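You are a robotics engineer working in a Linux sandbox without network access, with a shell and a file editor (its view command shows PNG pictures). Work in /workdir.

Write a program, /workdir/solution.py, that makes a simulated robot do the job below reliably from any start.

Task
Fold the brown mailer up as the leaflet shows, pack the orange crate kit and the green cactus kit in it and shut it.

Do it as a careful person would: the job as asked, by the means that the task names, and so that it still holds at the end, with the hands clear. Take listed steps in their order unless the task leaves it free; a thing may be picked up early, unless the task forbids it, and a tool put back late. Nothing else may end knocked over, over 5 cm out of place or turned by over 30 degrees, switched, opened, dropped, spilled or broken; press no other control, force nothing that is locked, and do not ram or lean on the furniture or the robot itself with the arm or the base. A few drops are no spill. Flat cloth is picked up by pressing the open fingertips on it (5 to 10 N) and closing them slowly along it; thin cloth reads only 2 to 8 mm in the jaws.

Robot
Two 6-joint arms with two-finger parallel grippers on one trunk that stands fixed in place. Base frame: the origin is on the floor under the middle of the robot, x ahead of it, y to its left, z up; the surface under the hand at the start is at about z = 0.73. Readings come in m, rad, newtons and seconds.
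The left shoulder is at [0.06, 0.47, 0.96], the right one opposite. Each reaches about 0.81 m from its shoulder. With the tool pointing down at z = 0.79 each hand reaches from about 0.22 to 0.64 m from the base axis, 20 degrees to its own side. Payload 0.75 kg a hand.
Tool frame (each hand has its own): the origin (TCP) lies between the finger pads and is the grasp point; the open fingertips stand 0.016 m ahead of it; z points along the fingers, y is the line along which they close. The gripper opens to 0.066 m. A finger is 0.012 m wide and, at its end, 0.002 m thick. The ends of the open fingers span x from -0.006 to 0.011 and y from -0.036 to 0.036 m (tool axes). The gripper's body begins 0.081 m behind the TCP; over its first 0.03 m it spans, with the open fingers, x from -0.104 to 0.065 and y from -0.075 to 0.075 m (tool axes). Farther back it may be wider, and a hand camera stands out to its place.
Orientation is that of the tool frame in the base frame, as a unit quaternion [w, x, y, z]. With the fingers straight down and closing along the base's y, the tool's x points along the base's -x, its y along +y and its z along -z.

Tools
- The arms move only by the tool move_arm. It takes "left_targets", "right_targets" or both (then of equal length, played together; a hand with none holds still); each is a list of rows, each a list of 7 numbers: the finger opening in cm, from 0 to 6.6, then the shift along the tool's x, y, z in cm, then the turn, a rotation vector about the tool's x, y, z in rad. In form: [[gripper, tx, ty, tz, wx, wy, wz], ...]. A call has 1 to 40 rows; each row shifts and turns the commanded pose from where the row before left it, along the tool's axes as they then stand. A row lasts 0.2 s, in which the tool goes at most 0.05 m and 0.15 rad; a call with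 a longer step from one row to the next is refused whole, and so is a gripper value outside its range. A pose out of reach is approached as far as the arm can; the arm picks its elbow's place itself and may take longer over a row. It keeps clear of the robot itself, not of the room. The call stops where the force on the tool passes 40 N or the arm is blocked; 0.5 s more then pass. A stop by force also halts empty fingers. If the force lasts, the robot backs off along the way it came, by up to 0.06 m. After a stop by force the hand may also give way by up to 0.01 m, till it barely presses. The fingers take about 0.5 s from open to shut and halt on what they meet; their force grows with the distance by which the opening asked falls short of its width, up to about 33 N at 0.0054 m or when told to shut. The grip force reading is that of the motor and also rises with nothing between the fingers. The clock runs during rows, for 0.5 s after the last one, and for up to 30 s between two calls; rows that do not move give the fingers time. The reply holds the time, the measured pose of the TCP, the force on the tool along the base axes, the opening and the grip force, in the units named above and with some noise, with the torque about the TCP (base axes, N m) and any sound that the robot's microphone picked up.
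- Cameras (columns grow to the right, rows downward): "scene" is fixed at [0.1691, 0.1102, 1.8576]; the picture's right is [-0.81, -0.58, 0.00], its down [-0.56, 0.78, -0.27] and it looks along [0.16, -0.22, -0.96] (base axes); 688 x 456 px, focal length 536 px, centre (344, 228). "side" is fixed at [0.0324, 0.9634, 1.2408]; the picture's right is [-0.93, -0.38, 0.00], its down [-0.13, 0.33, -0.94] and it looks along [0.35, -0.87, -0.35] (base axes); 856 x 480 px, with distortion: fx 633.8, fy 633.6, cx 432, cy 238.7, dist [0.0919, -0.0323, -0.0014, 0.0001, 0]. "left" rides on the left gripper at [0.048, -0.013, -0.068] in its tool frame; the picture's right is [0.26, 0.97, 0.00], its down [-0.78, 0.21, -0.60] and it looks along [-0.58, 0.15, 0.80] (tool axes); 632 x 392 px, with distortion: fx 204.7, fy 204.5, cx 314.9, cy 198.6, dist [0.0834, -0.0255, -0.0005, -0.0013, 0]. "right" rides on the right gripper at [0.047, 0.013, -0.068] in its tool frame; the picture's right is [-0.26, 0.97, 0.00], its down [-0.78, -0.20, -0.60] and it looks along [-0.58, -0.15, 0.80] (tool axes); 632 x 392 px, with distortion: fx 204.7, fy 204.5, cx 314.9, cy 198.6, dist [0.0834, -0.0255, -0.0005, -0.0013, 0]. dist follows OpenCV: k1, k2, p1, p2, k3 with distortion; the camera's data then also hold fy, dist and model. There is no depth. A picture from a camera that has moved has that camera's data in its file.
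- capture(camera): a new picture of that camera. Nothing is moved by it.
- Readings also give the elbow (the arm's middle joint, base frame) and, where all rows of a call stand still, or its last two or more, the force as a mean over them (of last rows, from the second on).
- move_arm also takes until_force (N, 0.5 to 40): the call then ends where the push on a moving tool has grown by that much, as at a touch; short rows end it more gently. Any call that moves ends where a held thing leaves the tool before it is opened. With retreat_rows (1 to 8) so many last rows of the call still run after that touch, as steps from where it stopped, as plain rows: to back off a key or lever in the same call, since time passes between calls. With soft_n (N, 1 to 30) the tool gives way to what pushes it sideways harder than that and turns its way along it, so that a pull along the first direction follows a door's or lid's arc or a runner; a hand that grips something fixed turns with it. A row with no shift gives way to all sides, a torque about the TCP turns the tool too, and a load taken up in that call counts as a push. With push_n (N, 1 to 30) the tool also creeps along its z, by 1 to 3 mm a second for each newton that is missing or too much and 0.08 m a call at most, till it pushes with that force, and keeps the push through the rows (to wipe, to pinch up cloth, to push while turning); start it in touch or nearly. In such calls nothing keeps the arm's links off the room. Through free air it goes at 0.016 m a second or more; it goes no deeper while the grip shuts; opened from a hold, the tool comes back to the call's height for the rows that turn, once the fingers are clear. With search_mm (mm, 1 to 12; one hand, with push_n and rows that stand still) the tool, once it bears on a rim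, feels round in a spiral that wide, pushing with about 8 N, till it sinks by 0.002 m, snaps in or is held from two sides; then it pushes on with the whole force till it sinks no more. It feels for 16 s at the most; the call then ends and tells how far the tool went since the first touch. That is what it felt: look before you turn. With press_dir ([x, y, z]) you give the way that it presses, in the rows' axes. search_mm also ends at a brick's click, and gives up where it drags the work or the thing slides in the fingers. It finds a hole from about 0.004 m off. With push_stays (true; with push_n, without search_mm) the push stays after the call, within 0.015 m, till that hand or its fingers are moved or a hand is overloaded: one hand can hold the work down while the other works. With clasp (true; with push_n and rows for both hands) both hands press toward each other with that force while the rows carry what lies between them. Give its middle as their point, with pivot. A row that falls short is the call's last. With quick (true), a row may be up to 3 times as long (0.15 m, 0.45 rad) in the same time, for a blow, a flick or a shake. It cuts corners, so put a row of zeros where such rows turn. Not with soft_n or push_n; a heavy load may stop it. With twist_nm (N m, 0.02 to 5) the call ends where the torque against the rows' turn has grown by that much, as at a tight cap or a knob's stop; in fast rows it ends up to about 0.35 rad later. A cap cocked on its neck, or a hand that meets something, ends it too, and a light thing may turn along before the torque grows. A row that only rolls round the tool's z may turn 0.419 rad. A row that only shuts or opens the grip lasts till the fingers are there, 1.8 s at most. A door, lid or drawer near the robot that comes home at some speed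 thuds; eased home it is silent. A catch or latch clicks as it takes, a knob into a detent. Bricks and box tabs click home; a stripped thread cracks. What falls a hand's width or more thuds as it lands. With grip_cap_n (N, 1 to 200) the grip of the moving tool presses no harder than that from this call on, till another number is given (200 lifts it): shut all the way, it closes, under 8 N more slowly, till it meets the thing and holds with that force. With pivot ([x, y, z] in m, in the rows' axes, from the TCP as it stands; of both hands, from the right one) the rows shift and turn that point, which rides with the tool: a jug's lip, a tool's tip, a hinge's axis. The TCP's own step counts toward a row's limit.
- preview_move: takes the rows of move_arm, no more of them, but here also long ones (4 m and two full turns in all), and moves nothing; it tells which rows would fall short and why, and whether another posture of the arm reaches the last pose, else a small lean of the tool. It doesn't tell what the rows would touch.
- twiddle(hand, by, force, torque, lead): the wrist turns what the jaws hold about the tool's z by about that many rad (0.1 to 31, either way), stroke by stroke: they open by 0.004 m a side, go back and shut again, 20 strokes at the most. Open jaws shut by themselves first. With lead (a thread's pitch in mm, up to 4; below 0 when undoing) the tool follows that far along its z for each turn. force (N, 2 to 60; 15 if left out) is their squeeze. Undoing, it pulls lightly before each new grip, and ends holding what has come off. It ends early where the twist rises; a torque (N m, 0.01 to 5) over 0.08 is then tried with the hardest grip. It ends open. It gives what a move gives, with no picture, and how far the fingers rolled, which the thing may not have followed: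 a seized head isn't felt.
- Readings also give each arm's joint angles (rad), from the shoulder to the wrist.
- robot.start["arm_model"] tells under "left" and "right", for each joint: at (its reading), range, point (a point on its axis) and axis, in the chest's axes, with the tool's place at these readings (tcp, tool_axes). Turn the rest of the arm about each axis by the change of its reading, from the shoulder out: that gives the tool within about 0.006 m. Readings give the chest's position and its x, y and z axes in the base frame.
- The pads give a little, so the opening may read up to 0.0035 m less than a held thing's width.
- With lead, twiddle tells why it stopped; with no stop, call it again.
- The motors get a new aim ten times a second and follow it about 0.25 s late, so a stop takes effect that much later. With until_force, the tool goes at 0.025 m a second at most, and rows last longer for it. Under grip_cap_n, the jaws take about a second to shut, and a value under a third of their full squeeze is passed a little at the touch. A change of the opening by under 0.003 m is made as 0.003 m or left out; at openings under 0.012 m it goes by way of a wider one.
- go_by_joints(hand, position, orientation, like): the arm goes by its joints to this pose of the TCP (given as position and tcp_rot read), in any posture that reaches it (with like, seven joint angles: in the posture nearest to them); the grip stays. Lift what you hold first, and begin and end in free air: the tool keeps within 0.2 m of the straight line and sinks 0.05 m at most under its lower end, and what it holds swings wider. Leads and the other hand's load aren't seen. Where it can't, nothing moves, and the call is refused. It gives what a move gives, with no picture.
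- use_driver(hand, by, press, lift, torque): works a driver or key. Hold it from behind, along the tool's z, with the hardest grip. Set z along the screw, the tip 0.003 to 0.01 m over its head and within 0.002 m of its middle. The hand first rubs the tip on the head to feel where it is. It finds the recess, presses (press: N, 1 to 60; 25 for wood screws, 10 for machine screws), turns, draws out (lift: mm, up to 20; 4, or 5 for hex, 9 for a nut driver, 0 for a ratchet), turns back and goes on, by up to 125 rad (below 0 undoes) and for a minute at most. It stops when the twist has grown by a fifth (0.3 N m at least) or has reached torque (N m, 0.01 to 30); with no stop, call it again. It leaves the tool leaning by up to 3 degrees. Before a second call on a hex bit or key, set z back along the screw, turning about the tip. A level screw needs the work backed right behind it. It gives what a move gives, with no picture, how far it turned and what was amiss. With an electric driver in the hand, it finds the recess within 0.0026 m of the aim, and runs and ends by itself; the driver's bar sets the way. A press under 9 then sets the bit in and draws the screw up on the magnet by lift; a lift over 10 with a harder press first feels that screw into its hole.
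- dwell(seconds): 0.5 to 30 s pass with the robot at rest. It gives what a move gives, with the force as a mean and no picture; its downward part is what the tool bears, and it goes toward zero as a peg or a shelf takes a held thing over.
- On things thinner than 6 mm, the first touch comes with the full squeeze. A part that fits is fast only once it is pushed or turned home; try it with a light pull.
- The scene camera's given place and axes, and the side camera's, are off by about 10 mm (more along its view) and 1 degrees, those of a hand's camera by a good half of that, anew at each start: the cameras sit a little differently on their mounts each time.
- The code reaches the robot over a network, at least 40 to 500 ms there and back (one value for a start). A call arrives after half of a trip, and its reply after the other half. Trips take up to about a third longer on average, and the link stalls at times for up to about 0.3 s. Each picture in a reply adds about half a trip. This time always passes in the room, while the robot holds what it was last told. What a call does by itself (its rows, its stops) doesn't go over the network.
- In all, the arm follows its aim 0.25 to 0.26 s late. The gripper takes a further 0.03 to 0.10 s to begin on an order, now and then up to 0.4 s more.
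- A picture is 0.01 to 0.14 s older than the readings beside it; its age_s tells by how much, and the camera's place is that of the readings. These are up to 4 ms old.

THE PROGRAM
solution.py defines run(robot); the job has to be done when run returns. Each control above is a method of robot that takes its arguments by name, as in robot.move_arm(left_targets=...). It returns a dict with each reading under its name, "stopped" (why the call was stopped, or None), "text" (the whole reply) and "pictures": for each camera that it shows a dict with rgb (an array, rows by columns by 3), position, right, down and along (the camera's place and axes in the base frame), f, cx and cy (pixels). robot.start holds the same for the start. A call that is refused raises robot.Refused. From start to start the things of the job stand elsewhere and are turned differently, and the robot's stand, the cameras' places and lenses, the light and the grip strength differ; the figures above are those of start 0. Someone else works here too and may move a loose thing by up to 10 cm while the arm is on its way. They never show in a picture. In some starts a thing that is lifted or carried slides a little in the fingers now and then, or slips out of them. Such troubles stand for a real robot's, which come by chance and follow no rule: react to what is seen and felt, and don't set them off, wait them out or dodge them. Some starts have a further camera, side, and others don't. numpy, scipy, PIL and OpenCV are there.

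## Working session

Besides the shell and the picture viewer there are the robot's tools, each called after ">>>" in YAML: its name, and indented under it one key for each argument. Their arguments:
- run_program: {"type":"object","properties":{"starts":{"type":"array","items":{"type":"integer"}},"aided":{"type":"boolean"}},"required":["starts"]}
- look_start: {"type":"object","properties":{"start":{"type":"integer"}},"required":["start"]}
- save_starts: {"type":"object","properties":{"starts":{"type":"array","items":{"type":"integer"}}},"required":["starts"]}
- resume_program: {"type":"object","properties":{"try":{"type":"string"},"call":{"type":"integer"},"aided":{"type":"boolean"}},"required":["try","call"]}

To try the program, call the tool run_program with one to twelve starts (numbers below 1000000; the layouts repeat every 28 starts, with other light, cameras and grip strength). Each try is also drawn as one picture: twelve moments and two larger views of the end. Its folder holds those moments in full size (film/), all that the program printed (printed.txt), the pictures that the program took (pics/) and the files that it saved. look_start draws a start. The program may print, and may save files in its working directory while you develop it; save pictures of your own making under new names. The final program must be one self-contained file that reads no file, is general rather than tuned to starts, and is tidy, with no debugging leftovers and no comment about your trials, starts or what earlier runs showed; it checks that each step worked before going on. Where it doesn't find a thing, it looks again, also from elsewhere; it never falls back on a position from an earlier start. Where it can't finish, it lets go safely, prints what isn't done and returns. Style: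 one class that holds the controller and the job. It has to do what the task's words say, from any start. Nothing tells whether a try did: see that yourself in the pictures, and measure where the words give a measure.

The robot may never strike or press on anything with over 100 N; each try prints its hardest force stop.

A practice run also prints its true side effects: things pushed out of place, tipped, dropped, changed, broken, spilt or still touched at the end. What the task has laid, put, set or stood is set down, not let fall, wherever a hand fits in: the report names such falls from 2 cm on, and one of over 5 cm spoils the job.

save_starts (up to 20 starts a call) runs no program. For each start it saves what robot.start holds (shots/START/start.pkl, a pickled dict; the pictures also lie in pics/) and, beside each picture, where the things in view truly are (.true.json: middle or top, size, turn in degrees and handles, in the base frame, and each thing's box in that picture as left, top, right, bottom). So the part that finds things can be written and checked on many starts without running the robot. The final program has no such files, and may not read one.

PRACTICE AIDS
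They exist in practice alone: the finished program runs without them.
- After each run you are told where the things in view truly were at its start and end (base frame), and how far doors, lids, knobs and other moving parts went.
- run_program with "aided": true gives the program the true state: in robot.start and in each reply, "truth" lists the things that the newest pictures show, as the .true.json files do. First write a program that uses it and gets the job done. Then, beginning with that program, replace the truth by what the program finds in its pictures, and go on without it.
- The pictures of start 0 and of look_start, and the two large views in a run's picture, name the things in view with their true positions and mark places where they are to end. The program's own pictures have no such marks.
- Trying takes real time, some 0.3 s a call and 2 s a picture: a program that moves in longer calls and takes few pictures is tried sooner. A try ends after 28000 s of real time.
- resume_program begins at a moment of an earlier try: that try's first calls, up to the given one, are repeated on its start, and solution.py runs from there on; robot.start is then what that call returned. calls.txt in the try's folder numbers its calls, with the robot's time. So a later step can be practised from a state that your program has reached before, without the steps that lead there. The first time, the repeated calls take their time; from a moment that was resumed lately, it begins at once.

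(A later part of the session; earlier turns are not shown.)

```bash
cd /workdir/dev; for f in exp1.py exp2.py exp3.py exp5.py ; do echo "#### $f"; cat $f; done
```

```text
#### exp1.py
from core import *
VIEWS=[((120,0,170),180,90,45),((150,40,60),180,90,0),((130,90,70),180,85,-55),((110,30,75),205,58,50),((140,30,60),180,85,130),((120,30,85),95,62,40)]
def calibrate(d):
    sc=d.capture('scene'); s,*g=d.find_blank(sc,True); d.state[-3:]=g; d.doubt(.03,5); d.measure_flat(sc)
    pics=[]
    for v in VIEWS:
        d.fly(gap=OPEN,**{h:d.spot(h,*v) for h in HANDS}); d.move(rest=1,**{h:d.goal[h][0] for h in HANDS})
        for h in HANDS: pics.append(d.capture(h))
    for rnd in range(2):
        d.spread=np.diag(SPREAD**2); d.doubt(.03,5)
        for h in HANDS: d.measure_fingers([p for p in pics if p['camera']==h])
        d.measure_flat(sc); L=[]
        for i,p in enumerate(pics):
            g=d.find_blank(p,False)[1:] if i<2 and rnd==0 else None
            L.append(d.measure_flat(p,g))
        d.p('calib',np.array(L)*100,d.state[-3:]*1000)
def relook(d,h):
    d.doubt(.003,1.5); l=d.measure_flat(d.capture(h)); d.p('relook',f'{l:.2f}',d.state[-3:]*[1000,1000,57.3]); d.q()
def start(d,x=.345):
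    d.fly(left=d.spot('left',(100,0,100)),right=d.spot('right',(170,0,100)))
    d.hold('left',d.spot('left',(40,0,3),185,65,80)); d.q('held')
    d.drag('left',np.r_[x-d.state[-3],0,0]); d.q('dragged')
def steps(d,keys,n,speed=.07,tag=''):
    for i in range(0,len(keys),n): d.move(speed=speed,right=keys[i:i+n]); d.q(tag+' '+d.err('right'))
def front(d):
    start(d,.395); d.lift('left',by=25)
    d.hold('left',d.spot('left',(55,45,3),195,50,10))
    d.fly(gap=OPEN,right=d.spot('right',(45,-80,70),90,79,-90)); relook(d,'right')
    key=d.swinger('right',(45,-56.5),270,-90)
    d.pry('right','left',key,63.5,85); d.q('released'); d.pic('side')
    d.move(speed=.1,right=[key(80,45),key(78,12,gap=.05),key(52,20,gap=.05)]); d.q('under')
    steps(d,[key(52,a,gap=.04) for a in range(30,171,10)],3); d.pic('side')
    d.move(speed=.1,right=[key(52,a,gap=.04) for a in range(160,59,-20)]); d.q('back'); d.pic('side')
def scoop(d,upto=150):
    T=[(0,(95,183),42,180),(10,(85,175),36,182),(20,(72,165),26,190),(35,(60,150),16,200),(60,(55,135),10,205),(90,(50,120),12,203),(120,(50,113),22,195),(150,(50,110),34,190)]
    keys=[d.spot('right',(150,183,4),180,42,0)]
    for a in range(0,upto+1,10):
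        x,y,el,az=[np.interp(a,[t[0] for t in T],v) for v in np.array([(*t[1],t[2],t[3]) for t in T]).T]
        p=folded('back',(x,y,-3),{'back':a}); p[2]=max(p[2],4); keys.append(d.spot('right',p,az,el,0))
    return keys
def back(d):
    start(d); d.lift('left',by=25)
    d.hold('left',d.spot('left',(40,165,3),140,52,50))
    d.fly(gap=OPEN,right=d.spot('right',(135,120,70),180,79,90)); relook(d,'right')
    d.pry('right','left',d.swinger('right',(76.5,183),0,90),55.5,80); d.q('released'); d.lift('left',by=30)
    keys=scoop(d)
    d.fly(gap=0,right=shifted(keys[0],mm(0,-10,50)),left=d.spot('left',(75,-42,33),190,43,0))
    d.hold('left',d.spot('left',(75,-42,3),190,43,0)); d.fly(right=keys[0]); d.mark('scoop')
    steps(d,keys[1:7],2); d.pic('side'); steps(d,keys[7:],2);d.pic('side')
    d.move(speed=.1,right=keys[::-1][1:10]); d.q('back'); d.pic('side')
def side(d):
    start(d); d.lift('left',by=25)
    d.hold('left',d.spot('left',(40,0,3),185,55,85))
    d.fly(gap=OPEN,right=d.spot('right',(190,-20,70),180,79,90)); relook(d,'right')
    key=d.swinger('right',(154.5,0),0,90)
    d.pry('right','left',key,65,75); d.q('released'); d.pic('side')
    d.move(speed=.1,right=[key(80,45),key(78,5),key(52,12)]); d.q('under')
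    steps(d,[key(52,a,gap=.045) for a in range(20,171,15)],2); d.pic('side')
    d.move(speed=.1,right=[key(52,a,gap=.045) for a in range(150,29,-20)]); d.q('back'); d.pic('side')
#### exp2.py
from core import *
from exp1 import calibrate,relook,VIEWS
def start(d,x=.34,y=-.03):
    d.fly(left=d.spot('left',(100,0,100)),right=d.spot('right',(170,0,100)))
    d.hold('left',d.spot('left',(30,45,3),185,65,80)); d.q('held')
    d.drag('left',np.r_[x-d.state[-3],y-d.state[-2],0]); d.q('dragged'); d.lift('left',by=25)
def steps(d,keys,n,speed=.07,tag='',hand='right',**k):
    for i in range(0,len(keys),n): d.move(speed=speed,**{hand:keys[i:i+n]},**k); d.q(tag+' '+d.err(hand)+f" g{d.readings[hand+'_finger_gap']*1000:.1f}")
def pinch_wing(d,lean,y=180):
    key=d.swinger('right','wing',y+3,90); pitch0=d.fold.get('back',0)+d.fold.get('lid',0)
    def wk(back,pitch,gap=0,depth=22):
        return d.spot('right',d.on('right','wing',(76.5+depth,y,1.5),{'back':back,'lid':pitch-back,'wing':90}),90,90-(pitch-pitch0)-lean,0),gap
    d.move(speed=.15,right=[key(75,45,15),key(72,8),key(45,15)]); d.q('under')
    d.fold['right wing']=90; b=d.fold.get('back',0)
    d.move(speed=.08,right=[key(45,a,gap=g) for a,g in((35,.06),(55,.05),(70,.04))]+[wk(b,pitch0,.02,30),wk(b,pitch0,.012),wk(b,pitch0,0)],rest=4)
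    d.q(f"pinched g{d.readings['right_finger_gap']*1000:.1f} f{d.readings['right_grasp_force']}")
    return wk
def lift_lid(d,top=70):
    d.hold('left',d.spot('left',(40,170,3),150,55,60))
    d.fly(gap=OPEN,right=d.spot('right',(135,120,70),180,79,90)); relook(d,'right'); d.sync(True)
    d.pry('right','left',d.swinger('right','wing',183,90),55.5,80); d.q('released'); d.fold['right wing']=36
    wk=pinch_wing(d,6)
    d.lift('left',by=30); d.hold('left',d.spot('left',(45,5,3),190,50,10))
    steps(d,[wk(a,a*.9) for a in np.linspace(0,top,8)[1:]],4); steps(d,[wk(a,a*.95) for a in np.linspace(top,30,5)[1:]],4)
    d.move(right=wk(30,29,.03),rest=2); d.q('opened'); d.fold.update({'back':30,'right wing':45})
    d.move(right=[wk(30,29,.05,75)]); d.q('left it'); d.pic('right')
    d.drag('left',np.r_[.392-d.state[-3],-.015,0]); d.q('dragged'); d.sync(); d.lift('left',by=25); d.mark('lid')
def pry_front(d):
    d.fly(gap=OPEN,right=[d.spot('right',(130,20,150),180,85,45),d.spot('right',(130,-60,100),90,79,-90)],left=d.spot('left',(50,0,70),200,60,100))
    d.hold('left',d.spot('left',(-20,11,3),205,59,205))
    d.fly(gap=OPEN,right=d.spot('right',(55,-90,60),90,79,-90)); d.sync(); d.pic('right')
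    d.pry('right','left',d.swinger('right','front',42,-90),63.5,80); d.q('released'); d.fold['front']=36; d.pic('right'); d.mark('pried')
def front(d,holder,top=170):
    d.lift('left',by=40); d.sync(); d.hold('left',d.spot('left',*holder))
    key=d.swinger('right','front',55,-90)
    if d.fold['back']>50: d.fly(gap=OPEN,right=[d.spot('right',(130,-30,150),180,85,45),d.spot('right',(100,-80,100),90,79,-90)])
    d.move(speed=.1,right=[key(80,45),key(76,12),key(52,20)]); d.q('under'); d.fold['front']=0
    steps(d,[key(52,a,gap=.025 if a>50 else .04) for a in range(30,top+1,10)],3); d.dwell(2); d.q('top')
    d.move(speed=.1,right=[key(54,a,gap=.03) for a in range(top-10,69,-20)]+[key(80,70)]); d.q('back'); d.fold['front']=80
    d.fly(right=d.spot('right',(130,-70,130),90,79,-90)); d.pic('right'); d.pic('scene'); d.q(); d.mark('front')
def back(d,top=165,pitch=80):
    d.fly(gap=OPEN,right=d.spot('right',(160,-30,150),180,85,45))
    d.lift('left',by=75); d.sync(); d.fly(left=[d.spot('left',(62,-20,80),105,85,86),d.spot('left',(62,-22,30),105,85,86)]); d.hold('left',d.spot('left',(62,-27,3),105,65,86))
    d.fly(gap=OPEN,right=d.spot('right',(125,100,150),180,85,90)); d.pic('right'); d.readfold('back','lid'); d.q()
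    wk=pinch_wing(d,9,172); b=d.fold['back']
    steps(d,[wk(a,np.interp(a,[b,80,top],[b,65,pitch])) for a in np.linspace(b,top,13)[1:]],3); d.dwell(2); d.q('top'); d.pic('scene')
    steps(d,[wk(a,np.interp(a,[82,top],[50,pitch])) for a in np.linspace(top,82,8)[1:]],4)
    d.move(right=wk(82,50,.03),rest=2); d.q('opened')
    d.fold.update({'back':80,'lid':-35,'right wing':45})
    d.move(right=[wk(82,50,.05,75)]); d.q('left it'); d.pic('scene'); d.pic('right'); d.mark('back')
def A(d): start(d); lift_lid(d); pry_front(d); front(d,((48,23,3),226,61,192)); back(d)
def B(d): start(d); lift_lid(d); pry_front(d); back(d); front(d,((68,32,3),161,58,100))
#### exp3.py
from core import *
from exp1 import calibrate,relook,VIEWS
from exp2 import steps,pinch_wing
def start(d,x=.338,y=-.035):
    d.fly(left=d.spot('left',(100,0,100)),right=d.spot('right',(170,0,100)))
    d.hold('left',d.spot('left',(20,45,3),185,68,80)); d.q('held')
    d.drag('left',np.r_[x-d.state[-3],y-d.state[-2],0]); d.q('dragged'); d.lift('left',by=25)
def lift_lid(d,top=98):
    d.hold('left',d.spot('left',(40,170,3),150,55,60))
    d.fly(gap=OPEN,right=d.spot('right',(135,120,70),180,79,90)); relook(d,'right'); d.sync(True)
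    d.pry('right','left',d.swinger('right','wing',183,90),55.5,80); d.q('released'); d.fold['right wing']=36
    wk=pinch_wing(d,6)
    d.lift('left',by=30); d.hold('left',d.spot('left',(45,-15,3),175,50,0))
    def at(a):
        p=d.on('right','wing',(76.5+22,180,1.5),{'back':a,'wing':90}); return d.spot('right',p,90,84-.62*a,0),0
    steps(d,[at(a) for a in np.linspace(0,top,11)[1:]],5); steps(d,[at(a) for a in np.linspace(top,42,6)[1:]],5)
    d.move(right=(at(42)[0],.03),rest=2); d.q('opened'); d.fold.update({'back':42,'right wing':52})
    d.move(right=[(at(42)[0]@pose(mm(0,0,-60)),.05)]); d.q('left it'); d.pic('right')
    d.drag('left',np.r_[.38-d.state[-3],-.05-d.state[-2],0]); d.q('dragged'); d.sync(); d.lift('left',by=40); d.mark('lid')
def pry_front(d):
    d.fly(gap=OPEN,left=[d.spot('left',(130,-40,100),180,85,0),d.spot('left',(130,-70,90),90,79,-90)],right=[d.spot('right',(130,30,170),180,80,100),d.spot('right',(60,0,90),190,60,180)])
    d.hold('right',d.spot('right',(4,8,3),186,52,183))
    d.fly(gap=OPEN,left=d.spot('left',(55,-90,60),90,79,-90)); d.sync(); d.pic('left')
    d.pry('left','right',d.swinger('left','front',42,-90),63.5,80); d.q('released'); d.fold['front']=36; d.pic('left')
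    d.fly(left=d.spot('left',(100,-90,90),90,79,-90)); d.lift('right',by=50); d.mark('pried')
PUSH=np.array([(42,104,189,14,24),(60,90,196,16,22),(80,72,201,22,24),(100,60,202,23,24),(120,55,205,28,24),(140,52,206,33,27),(170,50,207,39,28)],float)
def back(d,top=168):
    d.sync(); d.readfold('back'); b=d.fold['back']
    def at(a,x=48,off=3):
        r,az,sl,roll=[np.interp(a,PUSH[:,0],c) for c in PUSH.T[1:]]
        push=np.interp(a,[b,90,115,130],[0,2,2.5,5])
        return d.spot('right',d.on('right','back',(x,56.5+r,-off),{'back':a,'lid':0}),az,sl,roll),0,push*d.toward('right',turn(0,a)[:,2])
    d.fly(gap=0,right=[d.spot('right',(120,0,120),190,60,120),d.spot('right',(170,80,110),190,30,40),at(b-10,160)[0]])
    d.fly(gap=0,left=d.spot('left',(30,-35,80),90,65,-90)); d.hold('left',d.spot('left',(0,-30,3),90,58,-90),18); d.pic('left'); d.pic('right')
    d.move(speed=.1,right=[at(b-10)[0]]); d.q('in'); f=dict(d.fold); d.fold.update(back=0)
    A=np.arange(b,top+1,9); steps(d,[at(a) for a in A],3); d.dwell(2); d.q('top '+d.err('left')); d.pic('scene')
    steps(d,[at(a)[0] for a in np.linspace(top,70,8)[1:]],4,speed=.1); d.move(right=at(70,160)[0])
    d.fold.update({'back':83,'lid':-33}); d.q('out'); d.pic('left'); d.pic('right'); d.lift('left',by=70); d.mark('back')
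def front(d,top=170):
    d.sync(); d.readfold('back','lid')
    d.fly(left=d.spot('left',(55,-95,80),90,79,-90),right=[d.spot('right',(180,40,110),190,40,50),d.spot('right',(100,20,90),180,55,80)])
    d.hold('right',d.spot('right',(70,25,3),178,51,83))
    key=d.swinger('left','front',55,-90)
    d.move(speed=.1,left=[key(80,45),key(74,18),key(52,24)]); d.q('under'); d.fold['front']=0
    steps(d,[key(52,a,gap=.025 if a>50 else .04) for a in range(30,top+1,10)],3,hand='left'); d.dwell(2); d.q('top')
    d.move(speed=.1,left=[key(54,a,gap=.03) for a in range(top-10,69,-20)]+[key(80,70)]); d.q('back'); d.fold['front']=83
    d.lift('right',by=75); d.fly(left=d.spot('left',(130,-70,130),90,79,-90)); d.pic('left'); d.pic('right'); d.pic('scene'); d.q(); d.mark('front')
def ear(d,h,name,holder,top=172):
    o=HANDS[h=='left']; s=1 if name=='back ear' else -1; d.sync()
    az1,sl1,roll=(125,67,0) if s>0 else (215,57,120)
    def at(a,z=0,r=42):
        az=np.interp(a,[90,165],[180,az1]); sl=np.interp(a,[30,90,165],[60,66,sl1])
        return shifted(d.spot(h,d.on(h,name,(85+r,s*73,-3),{name:a,'back':90,'front':90}),az,sl,roll+az-180),mm(0,0,z))
    d.fly(gap=0,**{h:[d.spot(h,(150,0,100),180,65,roll)],o:d.spot(o,(holder[0]+20,holder[1],100),*holder[2:])})
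    d.fly(**{o:d.spot(o,(holder[0]-10,holder[1],35),*holder[2:])}); d.hold(o,d.spot(o,(*holder[:2],3),*holder[2:]))
    d.fly(**{h:[shifted(at(-32,45,50),d.toward(h,mm(30,0,0))),at(-32,0,50)]}); d.q('behind'); d.fold[own(h,name)]=-90
    steps(d,[at(a) for a in np.linspace(-15,top,12)],3,hand=h); d.dwell(1.5); d.q('top')
    d.move(speed=.1,**{h:[at(a) for a in np.linspace(top,70,6)[1:]]}); d.fold[own(h,name)]=86
    d.fly(**{h:shifted(at(70,80),d.toward(h,mm(30,0,0)))}); d.q('done'); d.pic(h); d.lift(o,by=80); d.pic(o)
def ears(d):
    ear(d,'right','back ear',(58,-10,180,58,180)); ear(d,'right','front ear',(58,-10,180,58,180)); d.mark('ears1')
    ear(d,'left','back ear',(38,-14,180,72,180)); ear(d,'left','front ear',(38,-14,180,72,180)); d.pic('scene'); d.mark('ears')
def A(d): start(d); lift_lid(d); pry_front(d); back(d); front(d); ears(d)
#### exp5.py
from core import *
from exp1 import calibrate,relook,VIEWS
from exp2 import steps,pinch_wing
from exp3 import PUSH
P=dict(wall=25,ear=4,inner=12,outer=12,grip=15,eartop=152,s=38)
def start(d,x=.338,y=-.045):
    d.fly(left=d.spot('left',(100,0,100)),right=d.spot('right',(170,0,100)))
    d.hold('left',d.spot('left',(20,45,3),185,68,80)); d.q('held')
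    d.drag('left',np.r_[x-d.state[-3],y-d.state[-2],0]); d.q('dragged'); d.lift('left',by=25)
def lift_lid(d,top=98):
    d.hold('left',d.spot('left',(40,170,3),150,57,60))
    d.fly(gap=OPEN,right=d.spot('right',(135,120,70),180,79,90)); relook(d,'right'); d.sync(True)
    d.pry('right','left',d.swinger('right','wing',183,90),55.5,80); d.q('released'); d.fold['right wing']=36
    wk=pinch_wing(d,6)
    d.lift('left',by=30); d.hold('left',d.spot('left',(55,-20,3),175,58,0))
    def at(a):
        p=d.on('right','wing',(76.5+22,180,1.5),{'back':a,'wing':90}); return d.spot('right',p,90,84-.62*a,0),0
    steps(d,[at(a) for a in np.linspace(0,top,11)[1:]],10); d.dwell(4); steps(d,[at(a) for a in np.linspace(top,45,6)[1:]],5)
    d.move(right=(at(45)[0],.03),rest=2); d.fold.update({'back':42,'right wing':52})
    d.move(right=[(at(45)[0]@pose(mm(0,0,-60)),.05)]); d.q('left it'); d.pic('right'); d.sync()
    d.drag('left',np.r_[.378-d.state[-3],-.05-d.state[-2],0]); d.q('dragged'); d.sync(); d.lift('left',by=40); d.mark('lid')
def lever(d,h,name,place,roll,reach,top=38,grip=15,down=26):
    _,point,axis,_=PANELS[own('right',name)]; out=np.array([-axis[1],axis[0],0])
    az=np.degrees(np.arctan2(-out[1],-out[0]))
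    key=lambda r,z,sl:d.swinger(h,name,place,roll,sl)(r,0,z)[0]
    F=[0,0,-down]; G=lambda:f"g{d.readings[h+'_finger_gap']*1000:.1f} f{d.readings[h+'_grasp_force']} "+d.err(h)
    d.fly(gap=OPEN,**{h:key(reach+9,20,81)}); d.move(speed=.04,**{h:[key(reach+9,-1.5,81),key(reach-9,-1.5,81)]}); d.q('edge '+G())
    pad=d.tip(h); across=pad[:3,1]*np.sign(pad[:3,1]@d.toward(h,out)); o=pad[:3,3]+across*.033; o[2]=TABLE
    def at(a):
        R=d.spot(h,(0,0,0),az,87.4+a,roll)[:3,:3]; ac=R[:,1]*np.sign(R[:,1]@d.toward(h,out))
        return pose(o-ac*.033 if a<0 else o-d.toward(h,out)*.0655+[0,0,.003]+ac*.0325,R)
    d.move(**{h:[(at(-5),OPEN,np.multiply(F,.5)),(at(-2),OPEN,F),(at(0),OPEN,F)]}); d.q('down '+G())
    d.move(rest=2,grip=9,**{h:(at(0),.054,F)}); d.q("squeezed "+G())
    d.move(rest=1,grip=grip,**{h:(at(1.5),.054,F)}); d.q("1.5 "+G())
    for A in((4,7),(10,14),(20,26),(32,top)):
        d.move(**{h:[(at(a),.054,F) for a in A]}); d.q(f"a{A[-1]} "+G())
    d.dwell(4); d.move(**{h:[(at(a),.054,F) for a in (30,22)]}); d.move(grip=200,rest=2,**{h:[(at(20),OPEN,F)]}); d.q('opened')
    d.move(speed=.1,**{h:[at(20),shifted(at(8),d.toward(h,out*.008)+[0,0,.03])]}); d.q('left it')
def lever_front(d):
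    d.fly(gap=OPEN,left=d.spot('left',(170,-20,110),180,80,0),right=[d.spot('right',(130,0,130),180,85,0),d.spot('right',(60,-80,80),90,85,-90)])
    d.sync(); d.pic('right'); lever(d,'right','front',45,-90,63.5,grip=P['grip']); d.fold['front']=20; d.fly(right=d.spot('right',(110,-70,100),90,85,-90)); d.pic('right'); d.mark('pried')
def back(d,top=150):
    d.sync(); d.readfold('back'); b=d.fold['back']
    def at(a,x=48,off=3):
        r,az,sl,roll=[np.interp(a,PUSH[:,0],c) for c in PUSH.T[1:]]
        push=np.interp(a,[b,90,115,130],[0,2,2.5,5])
        return d.spot('right',d.on('right','back',(x,56.5+r,-off),{'back':a,'lid':0}),az,sl,roll),0,push*d.toward('right',turn(0,a)[:,2])
    d.fly(gap=0,right=[d.spot('right',(150,0,120),190,60,60),d.spot('right',(170,80,110),190,30,40),at(b-10,160)[0]])
    d.fly(gap=0,left=d.spot('left',(30,-35,80),90,65,-90)); d.hold('left',d.spot('left',(0,-30,3),90,58,-90),18); d.pic('left'); d.pic('right')
    d.move(speed=.1,right=[at(b-10)[0]]); d.q('in'); d.fold.update(back=0)
    steps(d,[at(a) for a in np.linspace(b,top,13)],13); d.dwell(P['wall']); d.q('top '+d.err('left'))
    steps(d,[at(a)[0] for a in np.linspace(top,72,8)[1:]],8,speed=.1); d.move(right=at(72,160)[0])
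    d.fold.update({'back':88,'lid':-15}); d.q('out'); d.pic('left'); d.pic('right'); d.lift('left',by=70); d.mark('back')
def sweeper(d,h,name,place,roll,reach,depth=12):
    def at(a,gap=OPEN,slope=79,off=0,depth=depth):
        key=d.swinger(h,name,place,roll,slope)
        if a>=slope: return key(reach-depth,a-np.degrees(off/(reach-depth)),gap=gap)
        T,g,f=key(reach,a,gap=gap); ac=T[:3,1]*np.sign(T[2,1]); T=shifted(T,T[:3,2]*depth/1000-ac*off/1000)
        low=TABLE+.001-(T[:3,3]-ac*gap/2)[2]
        return shifted(T,[0,0,max(low,0)]),g,f
    return at
def front(d,top=146):
    d.sync(); d.readfold('back','lid','front'); f=d.fold['front']
    d.fly(left=d.spot('left',(55,-95,80),90,79,-90),right=[d.spot('right',(180,40,110),190,40,50),d.spot('right',(100,20,90),180,55,80)])
    d.hold('right',d.spot('right',(70,22,3),178,56,83))
    at=sweeper(d,'left','front',55,-90,63.5)
    d.move(speed=.1,left=[at(f,off=9,depth=-25),at(f,off=9)]); d.q('under'); d.fold['front']=0
    steps(d,[at(a,gap=np.interp(a,[40,90],[OPEN,.025])) for a in np.linspace(f,top,16)],4,hand='left'); d.dwell(P['wall']); d.q('top')
    d.move(speed=.1,left=[at(a,.025) for a in np.linspace(top,75,6)[1:]]+[at(75,.025,depth=-25)]); d.q('back'); d.fold['front']=88
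    d.fly(left=d.spot('left',(130,-70,130),90,79,-90)); d.lift('right',by=75); d.pic('left'); d.pic('right'); d.pic('scene'); d.q(); d.mark('front')
def ear(d,h,name,holder):
    o=HANDS[h=='left']; s=1 if name=='back ear' else -1; d.sync(); top=P['eartop']
    az1,sl1,roll=(125,67,0) if s>0 else (215,57,120)
    def at(a,z=0,r=42):
        az=np.interp(a,[90,165],[180,az1]); sl=np.interp(a,[30,90,165],[60,66,sl1])
        return shifted(d.spot(h,d.on(h,name,(85+r,s*73,-3),{name:a,'back':90,'front':90}),az,sl,roll+az-180),mm(0,0,z))
    d.fly(gap=0,**{h:[d.spot(h,(150,0,100),180,65,roll)],o:d.spot(o,(holder[0]+20,holder[1],100),*holder[2:])})
    d.hold(o,d.spot(o,(*holder[:2],3),*holder[2:]))
    d.fly(**{h:[shifted(at(-32,45,50),d.toward(h,mm(30,0,0))),at(-32,0,50)]}); d.fold[own(h,name)]=-90
    steps(d,[at(a) for a in np.linspace(-15,top,12)],6,hand=h); d.dwell(P['ear']); d.q('top')
    d.move(speed=.1,**{h:[at(a) for a in np.linspace(top,72,6)[1:]]}); d.fold[own(h,name)]=88
    d.fly(**{h:shifted(at(72,80),d.toward(h,mm(30,0,0)))}); d.q('done'); d.pic(h); d.lift(o,by=80); d.pic(o)
def ears(d):
    ear(d,'right','back ear',(58,-10,180,60,180)); ear(d,'right','front ear',(58,-10,180,60,180)); d.mark('ears1')
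    ear(d,'left','back ear',(38,-14,180,72,180)); ear(d,'left','front ear',(38,-14,180,72,180)); d.pic('scene'); d.mark('ears')
def side(d,h,holder=(34,-10,180,79,180)):
    o=HANDS[h=='left']; d.sync()
    d.fly(gap=OPEN,**{h:d.spot(h,(190,0,110),180,79,90),o:d.spot(o,(holder[0]+5,holder[1],100),*holder[2:])})
    d.hold(o,d.spot(o,(*holder[:2],3),*holder[2:])); d.pic(h)
    d.pry(h,o,d.swinger(h,'inner',0,90),62,66,10); d.q('released')
    at0=sweeper(d,h,'inner',0,90,62,14); at=lambda a,**k:at0(a,np.interp(a,[40,100,150],[OPEN,.034,.024]),np.interp(a,[90,150],[79,65]),**k)
    d.move(speed=.1,**{h:[at(25,off=10,depth=-10),at(25,off=10)]})
    steps(d,[at(a) for a in np.linspace(28,158,14)],7,hand=h); d.dwell(P['inner']); d.q('top')
    d.move(speed=.12,**{h:[at(a) for a in (130,110,90,75)]}); d.fly(gap=OPEN,**{h:d.spot(h,(150,0,78),180,79,90)}); d.q('L'); d.fold[own(h,'inner')]=95; d.pic(h)
    from exp4 import swing
    at=swing(d,h,o,'outer',0,90,71.5,90,[(35,71.5,79,66),(65,60,79,66),(88,60,65,66)],n=8); d.dwell(P['outer']); d.q('top'); d.pic(h)
    d.move(speed=.12,**{h:[at(a,0) for a in (70,55,45)]}); d.q('down')
    d.fly(**{h:[d.spot(h,(130,0,115),180,70,90)]}); d.q('clear'); d.fold[own(h,'outer')]=55; d.pic(h); d.mark(h+'L')
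def jaws(d,h,outer,inner,y=0):
    """tips at these (x,z)"""
    v=np.subtract(inner,outer); sl=90-np.degrees(np.arctan2(v[1],-v[0])); m=np.add(inner,outer)/2
    return d.spot(h,(m[0],y,m[1]),180,sl,90)@pose(rotation=turn(1,np.interp(sl,[55,80],[0,-15]))),norm(v)/1000
def roll(d,h):
    s=P['s']
    def tips(a,rel,u):
        e=lambda t:np.array([np.cos(rad(t)),np.sin(rad(t))]); c=np.array([88,1.5])
        return c+u*e(a)+1.5*e(a-90),c+70*e(a)+s*e(a+rel)+1.5*e(a+rel-90)
    def at(a,rel,u): return jaws(d,h,*tips(a,rel,u))
    T,g=at(55,98,58); d.fly(gap=g,**{h:[d.spot(h,(170,0,115),180,50,90),T@pose(mm(0,0,-35))]})
    d.fold[own(h,'outer')]=0
    steps(d,[(T,g),at(72,100,52),at(89,105,46),at(89.5,120,42),at(90,135,38),at(90,150,34),at(90,162,32),jaws(d,h,(89.5,31),(79,31))],1,hand=h,tag='roll',rest=1); d.pic(h)
    T=jaws(d,h,(89.5,31),(80.5,31))[0]
    d.move(rest=3,**{h:(T,.0)}); d.q(f"squeezed {d.readings[h+'_finger_gap']} "+d.err(h))
    for f in (10,20): d.move(rest=2,**{h:(T,0,[0,0,-f])}); d.q(f'down {f} '+d.err(h))
    d.dwell(8); d.q('dwelt'); d.mark(h+'squeezed')
    d.move(**{h:T}); d.move(rest=2,**{h:(T,.04)}); d.q('opened'); d.fly(**{h:shifted(T,mm(0,0,80))}); d.q('up'); d.pic(h); d.pic('scene'); d.mark(h+'done')
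def A(d): start(d); lift_lid(d); lever_front(d); back(d); front(d); ears(d); side(d,'right'); roll(d,'right')
```

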